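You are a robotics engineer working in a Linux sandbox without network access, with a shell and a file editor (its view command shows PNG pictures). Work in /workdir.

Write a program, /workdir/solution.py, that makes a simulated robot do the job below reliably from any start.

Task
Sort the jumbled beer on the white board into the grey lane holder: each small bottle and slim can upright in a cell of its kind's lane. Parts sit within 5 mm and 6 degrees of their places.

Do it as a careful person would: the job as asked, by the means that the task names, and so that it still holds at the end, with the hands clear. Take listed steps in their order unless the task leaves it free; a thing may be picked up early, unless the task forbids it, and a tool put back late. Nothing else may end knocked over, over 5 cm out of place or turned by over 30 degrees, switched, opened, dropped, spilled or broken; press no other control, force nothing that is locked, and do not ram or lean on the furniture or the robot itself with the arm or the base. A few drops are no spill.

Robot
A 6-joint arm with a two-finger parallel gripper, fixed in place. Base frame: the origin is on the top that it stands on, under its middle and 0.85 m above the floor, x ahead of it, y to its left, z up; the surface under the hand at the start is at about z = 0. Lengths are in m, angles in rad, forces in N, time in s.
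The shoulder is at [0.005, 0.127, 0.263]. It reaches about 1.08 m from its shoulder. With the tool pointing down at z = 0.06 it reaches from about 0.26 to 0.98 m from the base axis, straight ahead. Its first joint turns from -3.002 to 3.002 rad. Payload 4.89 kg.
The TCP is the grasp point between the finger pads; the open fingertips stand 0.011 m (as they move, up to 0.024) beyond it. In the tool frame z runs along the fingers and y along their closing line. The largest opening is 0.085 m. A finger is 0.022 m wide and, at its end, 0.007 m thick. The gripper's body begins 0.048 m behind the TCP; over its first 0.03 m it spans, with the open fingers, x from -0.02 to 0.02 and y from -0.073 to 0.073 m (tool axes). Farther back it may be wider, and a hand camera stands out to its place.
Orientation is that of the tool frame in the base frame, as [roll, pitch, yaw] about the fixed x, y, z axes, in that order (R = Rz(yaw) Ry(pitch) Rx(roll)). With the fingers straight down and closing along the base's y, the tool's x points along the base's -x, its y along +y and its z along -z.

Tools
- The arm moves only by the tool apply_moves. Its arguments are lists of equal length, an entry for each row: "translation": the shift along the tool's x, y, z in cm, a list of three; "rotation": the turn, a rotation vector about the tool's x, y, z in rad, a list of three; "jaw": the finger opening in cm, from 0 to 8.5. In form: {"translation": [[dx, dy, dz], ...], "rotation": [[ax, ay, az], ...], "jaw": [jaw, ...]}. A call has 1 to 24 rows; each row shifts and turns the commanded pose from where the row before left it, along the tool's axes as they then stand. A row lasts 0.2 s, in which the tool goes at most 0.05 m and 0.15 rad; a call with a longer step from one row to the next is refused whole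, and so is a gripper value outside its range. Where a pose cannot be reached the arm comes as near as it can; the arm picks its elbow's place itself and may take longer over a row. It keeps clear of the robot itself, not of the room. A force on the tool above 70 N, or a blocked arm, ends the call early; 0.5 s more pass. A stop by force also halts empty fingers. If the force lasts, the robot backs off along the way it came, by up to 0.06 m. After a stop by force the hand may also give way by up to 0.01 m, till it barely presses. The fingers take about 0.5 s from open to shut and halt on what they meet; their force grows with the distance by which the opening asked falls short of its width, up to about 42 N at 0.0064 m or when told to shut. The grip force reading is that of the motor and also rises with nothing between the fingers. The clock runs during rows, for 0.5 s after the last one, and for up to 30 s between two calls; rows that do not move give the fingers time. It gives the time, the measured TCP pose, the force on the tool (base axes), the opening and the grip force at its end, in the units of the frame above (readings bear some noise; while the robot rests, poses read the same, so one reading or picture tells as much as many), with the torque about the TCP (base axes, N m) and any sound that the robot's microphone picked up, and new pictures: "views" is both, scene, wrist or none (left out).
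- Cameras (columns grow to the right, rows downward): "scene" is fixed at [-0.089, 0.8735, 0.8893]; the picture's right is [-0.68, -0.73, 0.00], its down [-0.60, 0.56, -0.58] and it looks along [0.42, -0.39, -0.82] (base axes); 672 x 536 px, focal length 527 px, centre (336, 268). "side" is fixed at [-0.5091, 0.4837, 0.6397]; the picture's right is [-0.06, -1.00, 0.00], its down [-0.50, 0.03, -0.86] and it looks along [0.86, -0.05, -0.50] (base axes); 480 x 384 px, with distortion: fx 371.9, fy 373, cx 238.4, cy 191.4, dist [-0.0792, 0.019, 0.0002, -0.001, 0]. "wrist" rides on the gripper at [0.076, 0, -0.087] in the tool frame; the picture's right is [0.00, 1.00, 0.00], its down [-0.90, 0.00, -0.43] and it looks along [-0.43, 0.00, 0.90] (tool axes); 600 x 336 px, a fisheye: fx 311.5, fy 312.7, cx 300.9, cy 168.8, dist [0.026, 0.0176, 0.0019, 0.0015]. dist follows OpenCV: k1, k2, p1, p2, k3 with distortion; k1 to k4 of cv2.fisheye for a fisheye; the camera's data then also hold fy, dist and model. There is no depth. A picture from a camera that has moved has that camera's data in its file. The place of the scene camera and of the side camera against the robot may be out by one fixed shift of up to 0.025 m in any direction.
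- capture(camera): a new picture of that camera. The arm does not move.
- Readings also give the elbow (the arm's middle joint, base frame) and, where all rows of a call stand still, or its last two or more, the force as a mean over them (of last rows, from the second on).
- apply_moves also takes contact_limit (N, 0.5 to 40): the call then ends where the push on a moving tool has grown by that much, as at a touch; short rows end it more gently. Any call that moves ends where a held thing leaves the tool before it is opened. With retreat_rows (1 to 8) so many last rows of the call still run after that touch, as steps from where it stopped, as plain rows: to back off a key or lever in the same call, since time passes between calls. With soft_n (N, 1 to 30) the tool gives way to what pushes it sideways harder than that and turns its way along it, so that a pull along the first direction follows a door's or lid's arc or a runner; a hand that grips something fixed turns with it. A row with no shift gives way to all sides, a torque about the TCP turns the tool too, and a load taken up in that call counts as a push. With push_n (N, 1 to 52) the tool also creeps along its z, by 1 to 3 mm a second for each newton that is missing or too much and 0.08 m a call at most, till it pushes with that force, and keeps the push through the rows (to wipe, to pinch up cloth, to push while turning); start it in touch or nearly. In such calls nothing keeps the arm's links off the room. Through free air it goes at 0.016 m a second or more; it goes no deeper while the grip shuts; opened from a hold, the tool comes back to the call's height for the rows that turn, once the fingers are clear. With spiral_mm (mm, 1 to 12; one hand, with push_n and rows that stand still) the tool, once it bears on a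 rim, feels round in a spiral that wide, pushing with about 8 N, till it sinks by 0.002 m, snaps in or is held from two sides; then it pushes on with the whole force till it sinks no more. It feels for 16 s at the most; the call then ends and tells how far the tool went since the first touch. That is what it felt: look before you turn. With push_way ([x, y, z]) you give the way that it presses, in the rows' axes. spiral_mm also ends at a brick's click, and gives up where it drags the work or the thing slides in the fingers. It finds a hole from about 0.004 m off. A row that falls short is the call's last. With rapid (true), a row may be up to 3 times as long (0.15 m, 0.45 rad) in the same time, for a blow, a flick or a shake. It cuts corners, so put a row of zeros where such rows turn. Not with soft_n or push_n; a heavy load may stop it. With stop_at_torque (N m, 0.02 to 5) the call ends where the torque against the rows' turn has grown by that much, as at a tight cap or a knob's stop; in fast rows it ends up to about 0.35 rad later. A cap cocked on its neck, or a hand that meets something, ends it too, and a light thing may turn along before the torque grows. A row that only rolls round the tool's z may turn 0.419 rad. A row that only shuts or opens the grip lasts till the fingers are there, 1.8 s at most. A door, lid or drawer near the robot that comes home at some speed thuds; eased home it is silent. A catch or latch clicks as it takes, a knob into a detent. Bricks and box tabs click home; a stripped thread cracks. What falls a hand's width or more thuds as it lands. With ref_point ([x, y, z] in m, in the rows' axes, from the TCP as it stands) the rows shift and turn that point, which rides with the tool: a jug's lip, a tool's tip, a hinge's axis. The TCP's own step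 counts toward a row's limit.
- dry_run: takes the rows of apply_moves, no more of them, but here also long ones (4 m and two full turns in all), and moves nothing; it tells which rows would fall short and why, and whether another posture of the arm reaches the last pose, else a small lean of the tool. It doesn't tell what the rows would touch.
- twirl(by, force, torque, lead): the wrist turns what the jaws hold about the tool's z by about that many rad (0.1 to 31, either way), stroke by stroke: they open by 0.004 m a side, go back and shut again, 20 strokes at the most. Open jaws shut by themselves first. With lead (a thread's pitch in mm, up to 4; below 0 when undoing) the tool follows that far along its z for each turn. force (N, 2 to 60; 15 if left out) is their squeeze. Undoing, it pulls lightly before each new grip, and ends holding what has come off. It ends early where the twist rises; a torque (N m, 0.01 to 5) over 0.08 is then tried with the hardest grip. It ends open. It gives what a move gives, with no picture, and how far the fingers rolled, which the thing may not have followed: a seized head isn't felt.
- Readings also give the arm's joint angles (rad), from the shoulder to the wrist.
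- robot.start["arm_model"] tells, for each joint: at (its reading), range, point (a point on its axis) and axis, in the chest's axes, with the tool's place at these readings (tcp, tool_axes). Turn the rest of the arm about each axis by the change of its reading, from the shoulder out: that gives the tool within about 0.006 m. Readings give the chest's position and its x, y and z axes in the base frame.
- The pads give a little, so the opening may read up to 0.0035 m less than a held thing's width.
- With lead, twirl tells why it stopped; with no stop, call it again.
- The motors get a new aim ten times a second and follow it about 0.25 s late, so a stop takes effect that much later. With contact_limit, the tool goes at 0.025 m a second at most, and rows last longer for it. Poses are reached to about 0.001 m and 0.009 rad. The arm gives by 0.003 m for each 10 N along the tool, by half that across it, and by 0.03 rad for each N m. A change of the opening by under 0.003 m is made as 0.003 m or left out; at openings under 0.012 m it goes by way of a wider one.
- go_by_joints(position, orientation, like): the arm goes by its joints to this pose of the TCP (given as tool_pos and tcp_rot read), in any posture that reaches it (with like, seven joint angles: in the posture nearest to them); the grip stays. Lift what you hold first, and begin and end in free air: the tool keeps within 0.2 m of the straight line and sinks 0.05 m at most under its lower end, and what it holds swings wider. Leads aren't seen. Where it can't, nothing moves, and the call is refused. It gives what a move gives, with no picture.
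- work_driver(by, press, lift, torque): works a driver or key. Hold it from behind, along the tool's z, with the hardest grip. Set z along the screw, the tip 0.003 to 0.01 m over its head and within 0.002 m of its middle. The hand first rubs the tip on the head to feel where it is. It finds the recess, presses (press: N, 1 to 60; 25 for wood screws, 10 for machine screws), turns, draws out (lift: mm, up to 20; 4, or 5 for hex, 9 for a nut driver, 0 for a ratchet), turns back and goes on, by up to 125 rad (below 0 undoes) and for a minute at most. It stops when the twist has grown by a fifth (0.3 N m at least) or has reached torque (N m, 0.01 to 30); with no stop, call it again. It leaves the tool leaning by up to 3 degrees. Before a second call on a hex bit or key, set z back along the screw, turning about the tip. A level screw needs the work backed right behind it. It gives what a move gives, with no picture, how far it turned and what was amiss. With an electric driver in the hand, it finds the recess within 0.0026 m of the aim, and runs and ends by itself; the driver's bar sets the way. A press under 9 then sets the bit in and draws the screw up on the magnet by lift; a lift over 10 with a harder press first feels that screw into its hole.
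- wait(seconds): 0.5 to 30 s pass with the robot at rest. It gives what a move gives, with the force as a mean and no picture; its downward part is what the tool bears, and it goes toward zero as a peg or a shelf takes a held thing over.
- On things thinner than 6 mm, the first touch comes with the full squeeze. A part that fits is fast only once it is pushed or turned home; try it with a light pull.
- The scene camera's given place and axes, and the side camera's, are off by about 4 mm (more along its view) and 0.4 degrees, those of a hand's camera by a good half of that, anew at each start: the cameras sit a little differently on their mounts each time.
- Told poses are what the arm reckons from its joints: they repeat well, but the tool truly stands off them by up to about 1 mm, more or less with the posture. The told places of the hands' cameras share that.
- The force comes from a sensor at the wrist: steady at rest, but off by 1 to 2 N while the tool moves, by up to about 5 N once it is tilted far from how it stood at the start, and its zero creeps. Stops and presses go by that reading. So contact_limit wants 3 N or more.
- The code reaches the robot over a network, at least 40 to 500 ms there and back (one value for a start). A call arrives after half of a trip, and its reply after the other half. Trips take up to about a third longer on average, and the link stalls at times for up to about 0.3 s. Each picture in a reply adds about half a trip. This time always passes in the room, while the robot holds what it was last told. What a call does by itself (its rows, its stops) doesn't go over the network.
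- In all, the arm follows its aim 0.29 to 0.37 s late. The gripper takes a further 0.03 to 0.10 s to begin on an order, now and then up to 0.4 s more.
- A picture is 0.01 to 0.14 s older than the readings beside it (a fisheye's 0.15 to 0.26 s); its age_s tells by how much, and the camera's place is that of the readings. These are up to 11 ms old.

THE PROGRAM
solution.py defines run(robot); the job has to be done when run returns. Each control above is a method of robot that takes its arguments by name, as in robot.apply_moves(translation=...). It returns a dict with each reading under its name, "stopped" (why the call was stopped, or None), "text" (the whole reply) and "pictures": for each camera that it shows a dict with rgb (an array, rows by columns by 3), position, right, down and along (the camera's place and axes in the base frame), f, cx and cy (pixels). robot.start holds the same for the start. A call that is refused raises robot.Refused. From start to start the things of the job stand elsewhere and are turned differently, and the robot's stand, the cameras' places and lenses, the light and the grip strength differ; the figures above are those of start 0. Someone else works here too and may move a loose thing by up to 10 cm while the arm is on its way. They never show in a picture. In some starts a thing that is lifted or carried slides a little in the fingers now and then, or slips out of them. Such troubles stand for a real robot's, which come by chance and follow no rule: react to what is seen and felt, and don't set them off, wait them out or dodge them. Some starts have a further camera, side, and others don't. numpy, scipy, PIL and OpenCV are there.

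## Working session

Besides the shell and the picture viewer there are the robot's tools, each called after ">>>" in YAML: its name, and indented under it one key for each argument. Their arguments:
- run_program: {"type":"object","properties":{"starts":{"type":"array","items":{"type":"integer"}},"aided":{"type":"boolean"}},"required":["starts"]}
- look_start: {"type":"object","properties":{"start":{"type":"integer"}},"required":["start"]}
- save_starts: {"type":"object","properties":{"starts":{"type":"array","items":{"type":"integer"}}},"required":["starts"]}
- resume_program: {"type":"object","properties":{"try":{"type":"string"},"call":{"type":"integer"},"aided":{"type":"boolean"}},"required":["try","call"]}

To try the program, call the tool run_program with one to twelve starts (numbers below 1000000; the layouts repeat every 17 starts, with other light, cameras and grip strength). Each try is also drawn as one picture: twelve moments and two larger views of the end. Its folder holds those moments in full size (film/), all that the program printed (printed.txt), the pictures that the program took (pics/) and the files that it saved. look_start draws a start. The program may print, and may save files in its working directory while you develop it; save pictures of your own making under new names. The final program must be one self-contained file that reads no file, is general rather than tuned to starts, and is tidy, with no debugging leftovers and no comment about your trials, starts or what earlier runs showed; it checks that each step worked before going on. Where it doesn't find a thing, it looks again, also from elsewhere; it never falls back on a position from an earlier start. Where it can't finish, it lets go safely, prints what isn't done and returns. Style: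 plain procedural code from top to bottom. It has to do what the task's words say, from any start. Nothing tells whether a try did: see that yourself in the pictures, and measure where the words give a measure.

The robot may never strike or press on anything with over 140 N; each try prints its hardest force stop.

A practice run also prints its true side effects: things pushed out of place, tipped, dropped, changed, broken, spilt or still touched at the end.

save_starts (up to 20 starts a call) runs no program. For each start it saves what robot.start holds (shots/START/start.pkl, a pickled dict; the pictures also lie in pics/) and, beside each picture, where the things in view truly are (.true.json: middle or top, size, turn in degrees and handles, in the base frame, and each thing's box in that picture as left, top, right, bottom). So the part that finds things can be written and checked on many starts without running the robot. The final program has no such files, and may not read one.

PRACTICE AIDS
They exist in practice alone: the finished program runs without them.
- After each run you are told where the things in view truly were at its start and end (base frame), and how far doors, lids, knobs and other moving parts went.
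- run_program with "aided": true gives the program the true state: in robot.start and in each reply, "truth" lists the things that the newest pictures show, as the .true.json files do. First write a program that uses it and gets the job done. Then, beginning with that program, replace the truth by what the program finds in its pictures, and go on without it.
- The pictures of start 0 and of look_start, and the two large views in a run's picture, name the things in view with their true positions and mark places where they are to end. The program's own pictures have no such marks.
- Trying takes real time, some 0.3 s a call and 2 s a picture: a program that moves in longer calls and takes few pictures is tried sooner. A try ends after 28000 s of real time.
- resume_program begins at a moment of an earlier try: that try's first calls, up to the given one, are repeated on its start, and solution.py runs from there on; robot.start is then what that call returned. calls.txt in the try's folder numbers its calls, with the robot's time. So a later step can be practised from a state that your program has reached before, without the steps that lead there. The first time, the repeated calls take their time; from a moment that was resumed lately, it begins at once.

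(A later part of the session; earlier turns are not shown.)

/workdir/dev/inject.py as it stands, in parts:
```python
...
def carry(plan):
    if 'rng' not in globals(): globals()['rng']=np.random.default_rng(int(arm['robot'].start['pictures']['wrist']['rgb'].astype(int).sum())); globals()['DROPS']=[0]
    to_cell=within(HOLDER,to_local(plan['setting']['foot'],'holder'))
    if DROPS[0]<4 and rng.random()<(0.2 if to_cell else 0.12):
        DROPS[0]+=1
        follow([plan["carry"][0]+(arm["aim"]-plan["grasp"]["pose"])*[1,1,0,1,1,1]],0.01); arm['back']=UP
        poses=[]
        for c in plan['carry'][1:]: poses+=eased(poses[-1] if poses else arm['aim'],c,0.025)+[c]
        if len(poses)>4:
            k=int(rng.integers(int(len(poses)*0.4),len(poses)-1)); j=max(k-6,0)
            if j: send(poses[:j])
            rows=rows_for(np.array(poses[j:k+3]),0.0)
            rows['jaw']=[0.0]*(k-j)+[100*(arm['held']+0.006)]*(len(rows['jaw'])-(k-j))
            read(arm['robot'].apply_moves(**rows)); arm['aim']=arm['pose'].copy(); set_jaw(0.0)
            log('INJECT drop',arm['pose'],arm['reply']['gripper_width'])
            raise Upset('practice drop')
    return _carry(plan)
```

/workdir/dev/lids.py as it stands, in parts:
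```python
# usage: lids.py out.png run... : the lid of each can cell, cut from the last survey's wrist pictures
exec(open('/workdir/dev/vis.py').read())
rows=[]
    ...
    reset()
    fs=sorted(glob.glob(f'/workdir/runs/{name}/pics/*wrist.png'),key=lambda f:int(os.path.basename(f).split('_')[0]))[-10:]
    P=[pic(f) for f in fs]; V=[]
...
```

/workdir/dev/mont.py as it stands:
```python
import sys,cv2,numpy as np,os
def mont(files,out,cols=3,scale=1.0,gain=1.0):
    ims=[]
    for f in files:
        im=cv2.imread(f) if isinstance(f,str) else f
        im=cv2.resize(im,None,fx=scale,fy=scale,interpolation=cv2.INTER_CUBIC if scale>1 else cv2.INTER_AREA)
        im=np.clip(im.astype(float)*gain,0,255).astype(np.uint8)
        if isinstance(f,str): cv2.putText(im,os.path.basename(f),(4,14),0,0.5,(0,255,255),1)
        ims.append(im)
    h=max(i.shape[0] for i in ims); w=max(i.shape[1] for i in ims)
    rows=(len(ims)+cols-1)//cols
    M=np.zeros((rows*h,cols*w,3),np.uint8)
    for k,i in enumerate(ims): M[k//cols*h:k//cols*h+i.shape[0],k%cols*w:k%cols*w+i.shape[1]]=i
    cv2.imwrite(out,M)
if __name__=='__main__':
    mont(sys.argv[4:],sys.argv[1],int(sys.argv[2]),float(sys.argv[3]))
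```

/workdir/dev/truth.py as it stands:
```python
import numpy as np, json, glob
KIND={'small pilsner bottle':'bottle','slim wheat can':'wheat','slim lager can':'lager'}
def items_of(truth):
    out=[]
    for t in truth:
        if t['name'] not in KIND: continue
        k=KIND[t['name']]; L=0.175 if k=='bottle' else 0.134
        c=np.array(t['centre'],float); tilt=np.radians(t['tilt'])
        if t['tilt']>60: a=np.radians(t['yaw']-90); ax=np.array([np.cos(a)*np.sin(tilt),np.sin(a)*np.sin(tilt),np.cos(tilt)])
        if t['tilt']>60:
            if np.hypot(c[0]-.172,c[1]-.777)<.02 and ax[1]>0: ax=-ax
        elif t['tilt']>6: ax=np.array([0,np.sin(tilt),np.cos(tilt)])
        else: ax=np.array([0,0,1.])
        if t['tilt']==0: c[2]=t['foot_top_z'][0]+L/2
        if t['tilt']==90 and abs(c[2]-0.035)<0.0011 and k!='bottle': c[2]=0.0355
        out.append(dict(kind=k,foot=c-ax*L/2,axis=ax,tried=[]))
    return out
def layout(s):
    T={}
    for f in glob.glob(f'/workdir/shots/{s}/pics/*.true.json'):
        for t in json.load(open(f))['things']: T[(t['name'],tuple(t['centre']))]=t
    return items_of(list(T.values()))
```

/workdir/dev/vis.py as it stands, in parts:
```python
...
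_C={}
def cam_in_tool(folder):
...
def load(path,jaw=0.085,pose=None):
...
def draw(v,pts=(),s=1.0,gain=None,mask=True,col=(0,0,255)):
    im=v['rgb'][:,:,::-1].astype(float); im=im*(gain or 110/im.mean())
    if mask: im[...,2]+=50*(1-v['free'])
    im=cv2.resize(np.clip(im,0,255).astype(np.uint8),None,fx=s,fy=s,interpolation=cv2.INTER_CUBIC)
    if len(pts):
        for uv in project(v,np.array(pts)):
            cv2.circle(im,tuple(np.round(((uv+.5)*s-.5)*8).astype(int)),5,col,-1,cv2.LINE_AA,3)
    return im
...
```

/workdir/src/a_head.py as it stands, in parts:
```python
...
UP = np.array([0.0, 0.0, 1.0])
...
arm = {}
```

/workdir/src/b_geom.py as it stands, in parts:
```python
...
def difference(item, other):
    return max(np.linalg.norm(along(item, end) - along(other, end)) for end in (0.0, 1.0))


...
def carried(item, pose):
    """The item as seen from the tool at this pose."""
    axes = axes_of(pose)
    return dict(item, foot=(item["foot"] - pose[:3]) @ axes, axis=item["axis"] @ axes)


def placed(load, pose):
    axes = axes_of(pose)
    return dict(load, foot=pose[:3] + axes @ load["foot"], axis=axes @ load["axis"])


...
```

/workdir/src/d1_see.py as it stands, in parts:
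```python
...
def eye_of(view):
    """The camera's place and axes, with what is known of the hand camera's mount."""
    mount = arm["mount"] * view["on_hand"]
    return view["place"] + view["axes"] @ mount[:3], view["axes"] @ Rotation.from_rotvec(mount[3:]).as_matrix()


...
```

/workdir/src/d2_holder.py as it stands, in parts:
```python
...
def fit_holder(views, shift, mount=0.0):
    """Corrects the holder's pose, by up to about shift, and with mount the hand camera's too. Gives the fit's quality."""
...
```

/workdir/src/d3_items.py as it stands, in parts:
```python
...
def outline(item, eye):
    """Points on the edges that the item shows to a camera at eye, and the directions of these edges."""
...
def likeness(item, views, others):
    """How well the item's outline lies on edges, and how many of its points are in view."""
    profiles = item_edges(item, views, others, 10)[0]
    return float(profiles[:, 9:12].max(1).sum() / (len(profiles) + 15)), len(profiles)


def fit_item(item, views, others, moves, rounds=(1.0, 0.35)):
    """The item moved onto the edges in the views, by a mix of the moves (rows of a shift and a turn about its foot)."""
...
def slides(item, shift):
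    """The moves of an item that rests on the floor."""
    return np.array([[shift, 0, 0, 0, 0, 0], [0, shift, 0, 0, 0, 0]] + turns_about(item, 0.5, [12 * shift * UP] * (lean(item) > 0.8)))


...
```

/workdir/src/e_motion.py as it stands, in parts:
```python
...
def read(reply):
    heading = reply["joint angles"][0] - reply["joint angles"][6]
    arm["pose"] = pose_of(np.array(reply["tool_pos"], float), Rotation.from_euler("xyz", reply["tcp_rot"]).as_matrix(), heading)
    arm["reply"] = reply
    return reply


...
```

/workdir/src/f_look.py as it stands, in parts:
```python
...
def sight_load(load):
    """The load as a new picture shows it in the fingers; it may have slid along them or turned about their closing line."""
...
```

View /tmp/ev.png

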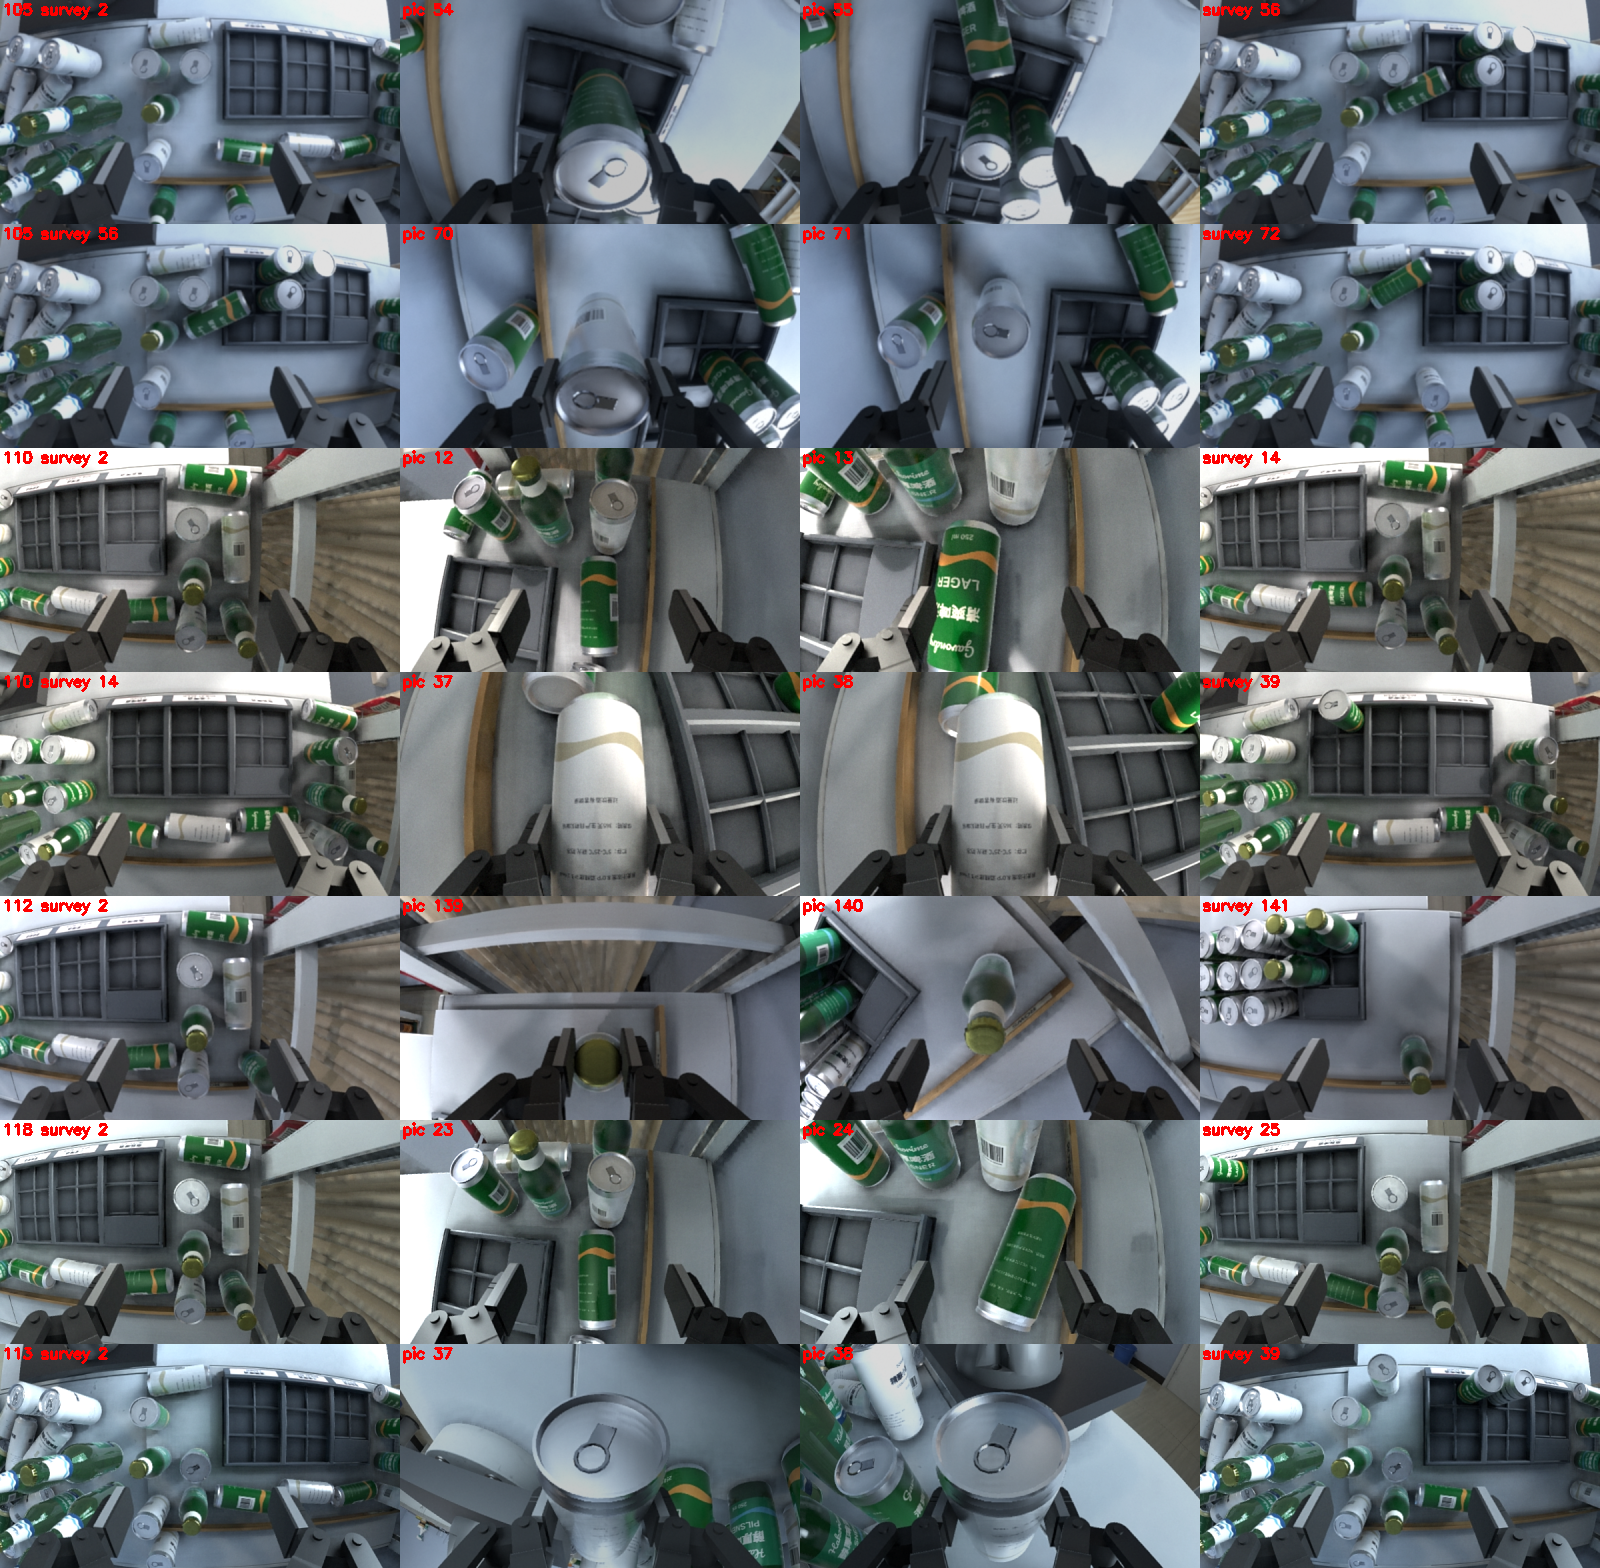

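```bash
cd /workdir && cat > /tmp/ev2.py <<'P'
exec(open('/workdir/dev/vis.py').read())
name='014_start105'
fs=sorted(glob.glob(f'/workdir/runs/{name}/pics/*wrist.png'),key=lambda f:int(os.path.basename(f).split('_')[0]))
ims=[]
for i in range(50,56):
    v=load(fs[i],.053); print(i,os.path.basename(fs[i]),v['pose'])
    a=draw(v,mask=False); cv2.putText(a,str(i),(2,14),0,.5,(0,0,255),2); ims.append(a)
cv2.imwrite('/tmp/ev.png',np.vstack([np.hstack(ims[:3]),np.hstack(ims[3:])]))
L=open(f'/workdir/runs/{name}/calls.txt').read().splitlines()
caps=[i for i,l in enumerate(L) if 'capture' in l]
print(' | '.join(L[caps[50]:caps[55]]))
print('--- a normal one'); print(' | '.join(L[caps[44]:caps[49]]))
P
python3 /tmp/ev2.py
```

```text
Traceback (most recent call last):
  File "/tmp/ev2.py", line 6, in <module>
    v=load(fs[i],.053); print(i,os.path.basename(fs[i]),v['pose'])
  File "<string>", line 27, in load
  File "<string>", line 19, in cam_in_tool
FileNotFoundError: [Errno 2] No such file or directory: '/workdir/shots/105/start.pkl'
```

View /tmp/ev.png

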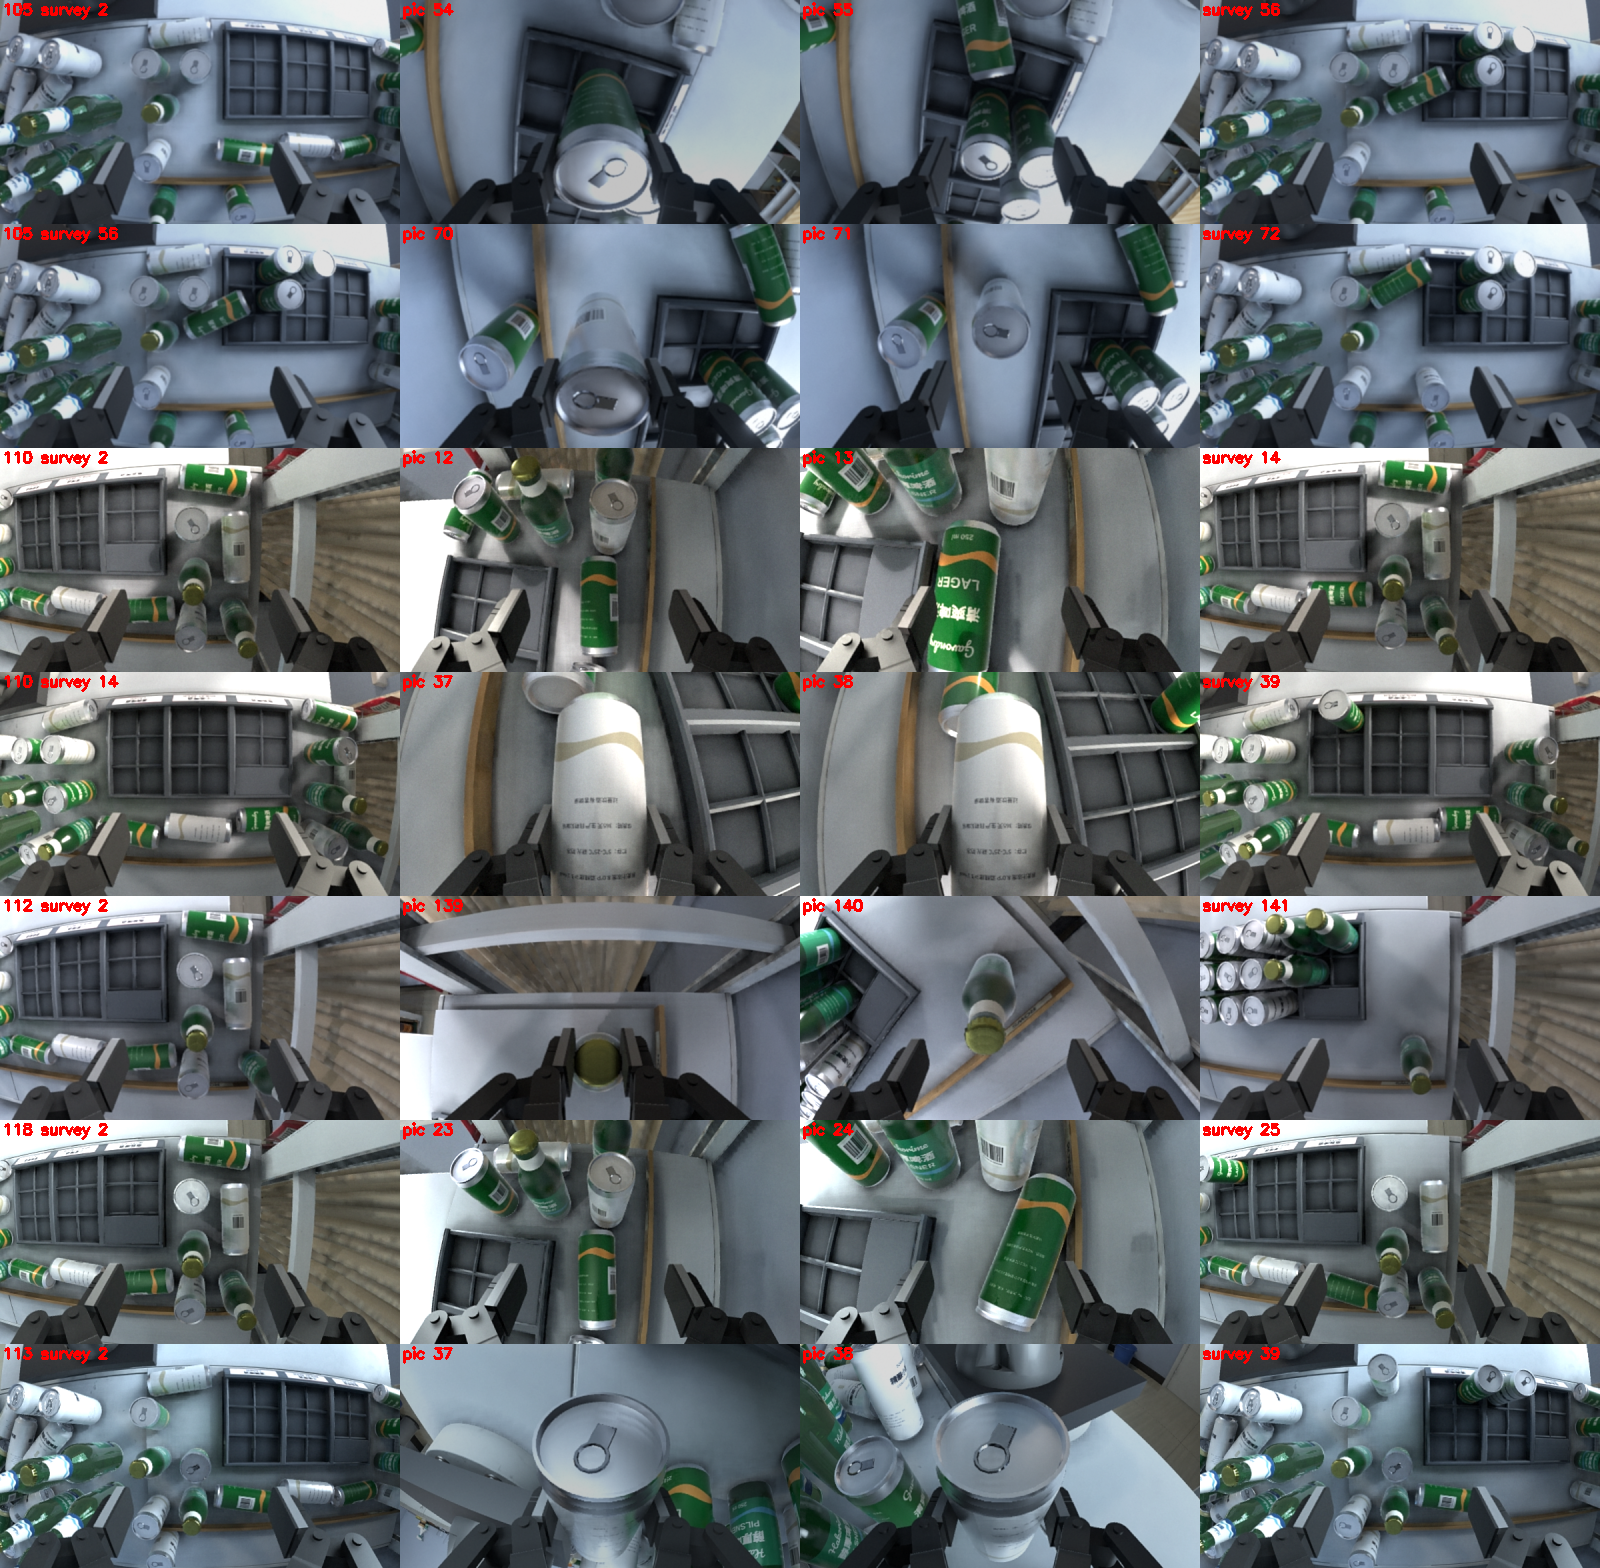

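```bash
cd /workdir && cat > /tmp/ev2.py <<'P'
exec(open('/workdir/dev/vis.py').read())
name='014_start105'
fs=sorted(glob.glob(f'/workdir/runs/{name}/pics/*wrist.png'),key=lambda f:int(os.path.basename(f).split('_')[0]))
_C[os.path.dirname(fs[0])]=cam_in_tool('/workdir/runs/007_start3/pics')
ims=[]
for i in range(50,56):
    v=load(fs[i],.053); print(i,os.path.basename(fs[i]),v['pose'])
    a=draw(v,mask=False,s=.85); cv2.putText(a,str(i),(2,14),0,.5,(0,0,255),2); ims.append(a)
cv2.imwrite('/tmp/ev2.png',np.vstack([np.hstack(ims[:3]),np.hstack(ims[3:])]))
L=open(f'/workdir/runs/{name}/calls.txt').read().replace('apply_moves','mv').splitlines()
caps=[i for i,l in enumerate(L) if 'capture' in l]
print(' | '.join(L[caps[49]:caps[55]]))
P
python3 /tmp/ev2.py
```

```text
50 218_wrist.png [ 0.1831  0.7767  0.2168  2.3535  0.0021 -0.0041]
51 221_wrist.png [ 0.1834  0.776   0.1769  2.3535  0.0023 -0.0042]
52 224_wrist.png [0.1837 0.7759 0.1325 2.3603 0.0043 0.001 ]
53 226_wrist.png [0.1834 0.7754 0.1798 2.3602 0.0047 0.0015]
54 232_wrist.png [ 0.2595  0.308   0.1866  1.8346  0.0048 -0.0287]
55 238_wrist.png [ 0.2595  0.31    0.2172  1.8353  0.0051 -0.0634]
185 406.7 s capture | 186 409.3 s mv | 187 410.3 s mv | 188 410.5 s capture | 189 413.3 s mv | 190 415.1 s mv | 191 415.3 s capture | 192 418.3 s mv | 193 418.5 s capture | 194 420.5 s mv | 195 422.9 s mv | 196 428.6 s mv | 197 431.8 s mv | 198 431.9 s capture | 199 433.8 s mv | 200 438.5 s mv | 201 440.3 s mv | 202 443.2 s mv | 203 443.4 s capture | 204 443.7 s dry_run | 205 447.5 s mv | 206 451.4 s mv
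```

View /tmp/ev2.png

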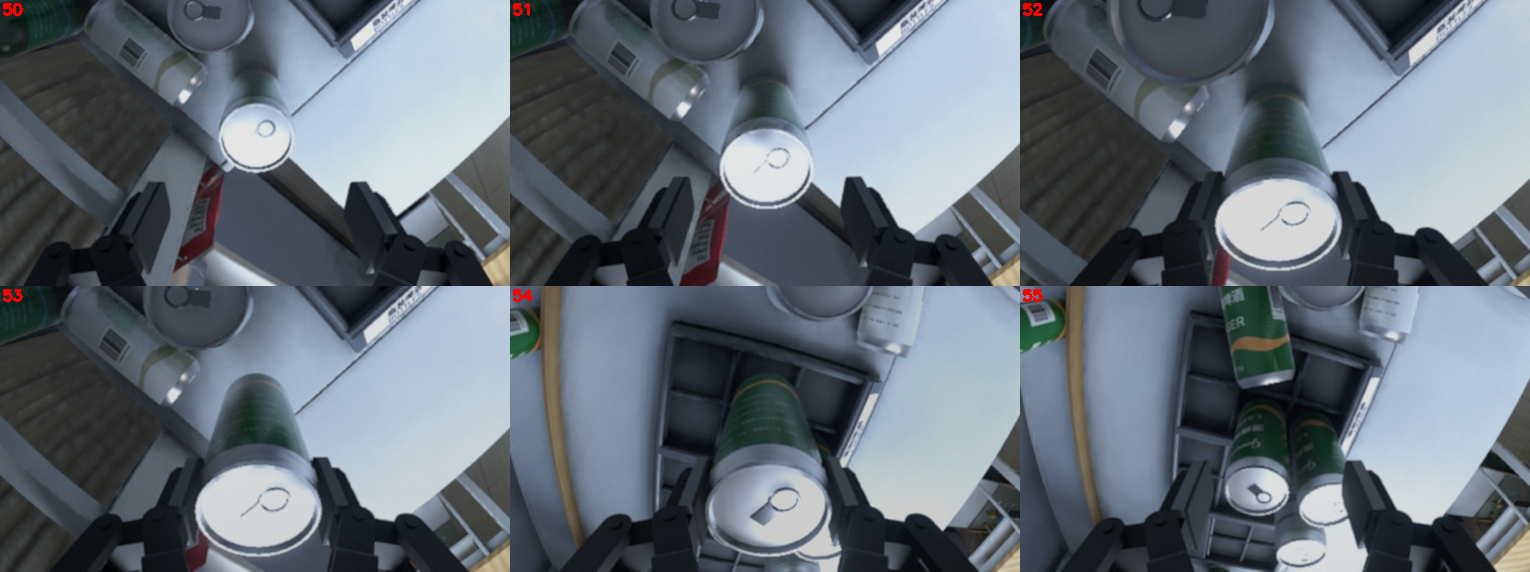

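```bash
cd /workdir && cat > /tmp/ev3.py <<'P'
exec(open('/workdir/dev/vis.py').read())
exec(open('/workdir/src/f_look.py').read())
name='014_start105'
fs=sorted(glob.glob(f'/workdir/runs/{name}/pics/*wrist.png'),key=lambda f:int(os.path.basename(f).split('_')[0]))
_C[os.path.dirname(fs[0])]=cam_in_tool('/workdir/runs/007_start3/pics')
V=[load(f) for f in fs[2:12]]
print(fit_holder(V,.004,.003),fit_holder(V,.001,.0015),arm['mount'])
it=dict(kind='lager',foot=np.array([.1834,.776,.009]),axis=UP)
W=[load(fs[50]),load(fs[51],.073)]
it=fit_item(it,W,[],slides(it,.002)); print(it,likeness(it,W,[]))
v=load(fs[52],.053); L=carried(it,v['pose']); L['foot'][1]=0
ims=[]
def show(v,l):
    p=placed(l,v['pose']); ims.append(draw(v,outline(p,eye_of(v)[0])[0],1.5,mask=False)[100:500,250:650])
seen=L
for i in (52,53,54):
    v=load(fs[i],.053); look=lambda:v
    new=sight_load(seen)
    print(i,'before',seen['foot'],seen['axis'],'%.3f'%likeness(placed(seen,v['pose']),[v],[])[0],'->',new['foot'],new['axis'],'%.3f'%likeness(placed(new,v['pose']),[v],[])[0],'diff %.1f'%(1e3*difference(new,seen)),'grasp model %.3f'%likeness(placed(L,v['pose']),[v],[])[0])
    show(v,new)
    if i==52 or difference(new,seen)>.003: seen=new
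cv2.imwrite('/tmp/ev3.png',np.hstack(ims))
P
python3 /tmp/ev3.py; grep -h " load \[" runs/01[123]_*/log.txt | cut -c1-130 | head -40; grep -h " load same" runs/01[123]_*/log.txt | wc -l
```

```text
0.17587944865226746 0.17584815621376038 [-0.0012 -0.0016 -0.0005 -0.0084  0.0055 -0.0009]
{'kind': 'lager', 'foot': array([0.1841, 0.7756, 0.009 ]), 'axis': array([0., 0., 1.])} (0.14504062279986873, 192)
52 before [0.0004 0.     0.1235] [ 0.001   0.0043 -1.    ] 0.158 -> [-0.0021 -0.0005  0.1242] [ 0.0183  0.0059 -0.9998] 0.173 diff 2.6 grasp model 0.158
53 before [-0.0021 -0.0005  0.1242] [ 0.0183  0.0059 -0.9998] 0.203 -> [-0.0012 -0.0005  0.13  ] [-0.0103  0.0071 -0.9999] 0.210 diff 6.5 grasp model 0.198
54 before [-0.0012 -0.0005  0.13  ] [-0.0103  0.0071 -0.9999] 0.175 -> [-0.0012 -0.0005  0.13  ] [-0.0103  0.0071 -0.9999] 0.175 diff 0.0 grasp model 0.191
180.5 #72   load [ 0.  -0.   3.5] w 0.0528 err [ 0.3 -0.5  1.1] tilt 1/0 
311.4 #128   load [-1.5 -0.9  1.1] w 0.0528 err [ 1.6 -0.5  0.6] tilt 1/0 
397.5 #166   load [-0.3  0.4 -1.7] w 0.0528 err [-0.2  1.2  2.8] tilt 89/90 
594.3 #250   load [ 0.  -0.   3.7] w 0.0528 err [0.2 0.2 1.4] tilt 0/0 
690.1 #292   load [ 0.  -0.   3.7] w 0.0532 err [-0.1 -0.3 -0.8] tilt 0/0 
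989.1 #417   load [-0.6  0.1  0.4] w 0.0528 err [ 0.1 -0.3  1.5] tilt 88/90 
1012.3 #423   load [-2.4  0.4  2.5] w 0.0528 err [2.7 3.5 2.9] tilt 3/2 
1020.1 #426   load [ 0.4 -0.2  2.3] w 0.0528 err [0.8 1.1 0.7] tilt 1/4 
111.4 #53   load [-1.1 -1.   0.4] w 0.0527 err [ 1.1 -0.5  0.8] tilt 1/0 
429.5 #216   load [ 0.   0.  -2.7] w 0.0527 err [ 0.1 -0.5  2.7] tilt 1/0 
556.0 #282   load [-2.4  0.5  5.1] w 0.053 err [ 0.1 -1.3 -0.2] tilt 2/0 
116.2 #53   load [-1.5  0.1  1.2] w 0.0528 err [-2.5 -0.7  0.2] tilt 3/0 
152.7 #72   load [0.  0.  3.6] w 0.0528 err [-1.3 -0.2  1.2] tilt 0/0 
228.6 #111   load [ 0.  -0.  16.9] w 0.0528 err [-1.2 -0.8 -1. ] tilt 0/0 
434.4 #217   load [-0.   0.  -2.6] w 0.0528 err [ 0.1 -2.1  2.5] tilt 1/1 
473.7 #239   load [0.9 0.  4.2] w 0.0292 err [-0.6 -1.8  0. ] tilt 1/0 
587.3 #300   load [ 0.5 -1.1  6.9] w 0.0532 err [-0.7 -1.  -6.9] tilt 2/0 
677.7 #343   load [ 0.  -0.   3.8] w 0.0528 err [-1.4 -1.8  1.5] tilt 0/0 
866.3 #442   load [-2.3 -0.4  2.3] w 0.0528 err [ 0.4  1.8 -0.4] tilt 4/0 
389.2 #179   load [1.5 0.1 3.5] w 0.053 err [ 1.1  1.1 -0.3] tilt 1/1 
420.8 #195   load [-0.   0.   1.9] w 0.0527 err [-0.5  0.1  1.1] tilt 0/0 
791.7 #368   load [-2.5 -0.  -1.4] w 0.0527 err [ 0.6 -0.5  2.1] tilt 0/0 
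538.4 #263   load [-0.  0. -3.] w 0.0528 err [0.6 0.8 2.6] tilt 0/1 
544.7 #266   load [ 0.  -0.   3.6] w 0.0528 err [ 0.5  0.3 -0.2] tilt 0/1 
588.9 #288   load [-0.   0.6  5.7] w 0.0528 err [ 1.9 -2.2  0.3] tilt 1/1 
731.2 #364   load [1.3 0.  1.2] w 0.0528 err [ 0.6 -1.3  3.8] tilt 88/90 
750.9 #370   load [-0.6  1.2  4.7] w 0.0528 err [0.9 2.5 1.9] tilt 1/1 
1092.3 #583   load [1.9 0.7 2.2] w 0.0292 err [-0.2 -0.6  2.9] tilt 1/2 
1155.2 #625   load [-2.2 -0.9 -2.2] w 0.0292 err [-0.9 -0.4  3.3] tilt 1/1 
1208.8 #661   load [-0.9  0.   1. ] w 0.0292 err [-1.3 -0.1  2.4] tilt 0/1 
172.6 #90   load [1.9 0.6 8.1] w 0.0528 err [ 4.4 -0.7 -2.5] tilt 2/0 
412.6 #222   load [1.2 0.4 3.5] w 0.0525 err [-0.5 -1.6  1. ] tilt 1/0 
759.2 #405   load [-2.1 -0.  -1.9] w 0.0528 err [-0.2  0.1  1.5] tilt 0/0 
191.0 #89   load [-0.1  1.4 -2.1] w 0.0527 err [-1.3  1.4  2.7] tilt 89/90 
286.2 #133   load [ 3.1  0.  -1. ] w 0.0532 err [-0.3  0.1  2.6] tilt 0/1 
293.3 #136   load [-1.2  0.3 -2.8] w 0.0532 err [-2.2 -0.6  2.8] tilt 1/0 
735.4 #353   load [-2.8  0.8 -1.6] w 0.0527 err [ 1.4 -3.1  2.2] tilt 2/0 
742.7 #356   load [ 3.5 -0.   6. ] w 0.0527 err [ 1.8 -2.2 -4. ] tilt 3/2 
1033.5 #500   load [-3.9  0.4 -0.6] w 0.0293 err [ 0.7 -0.5  0.2] tilt 1/0 
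1077.6 #522   load [-3.4  0.1  0.4] w 0.0532 err [ 1.1  0.9 -0.8] tilt 1/0 
1019
```

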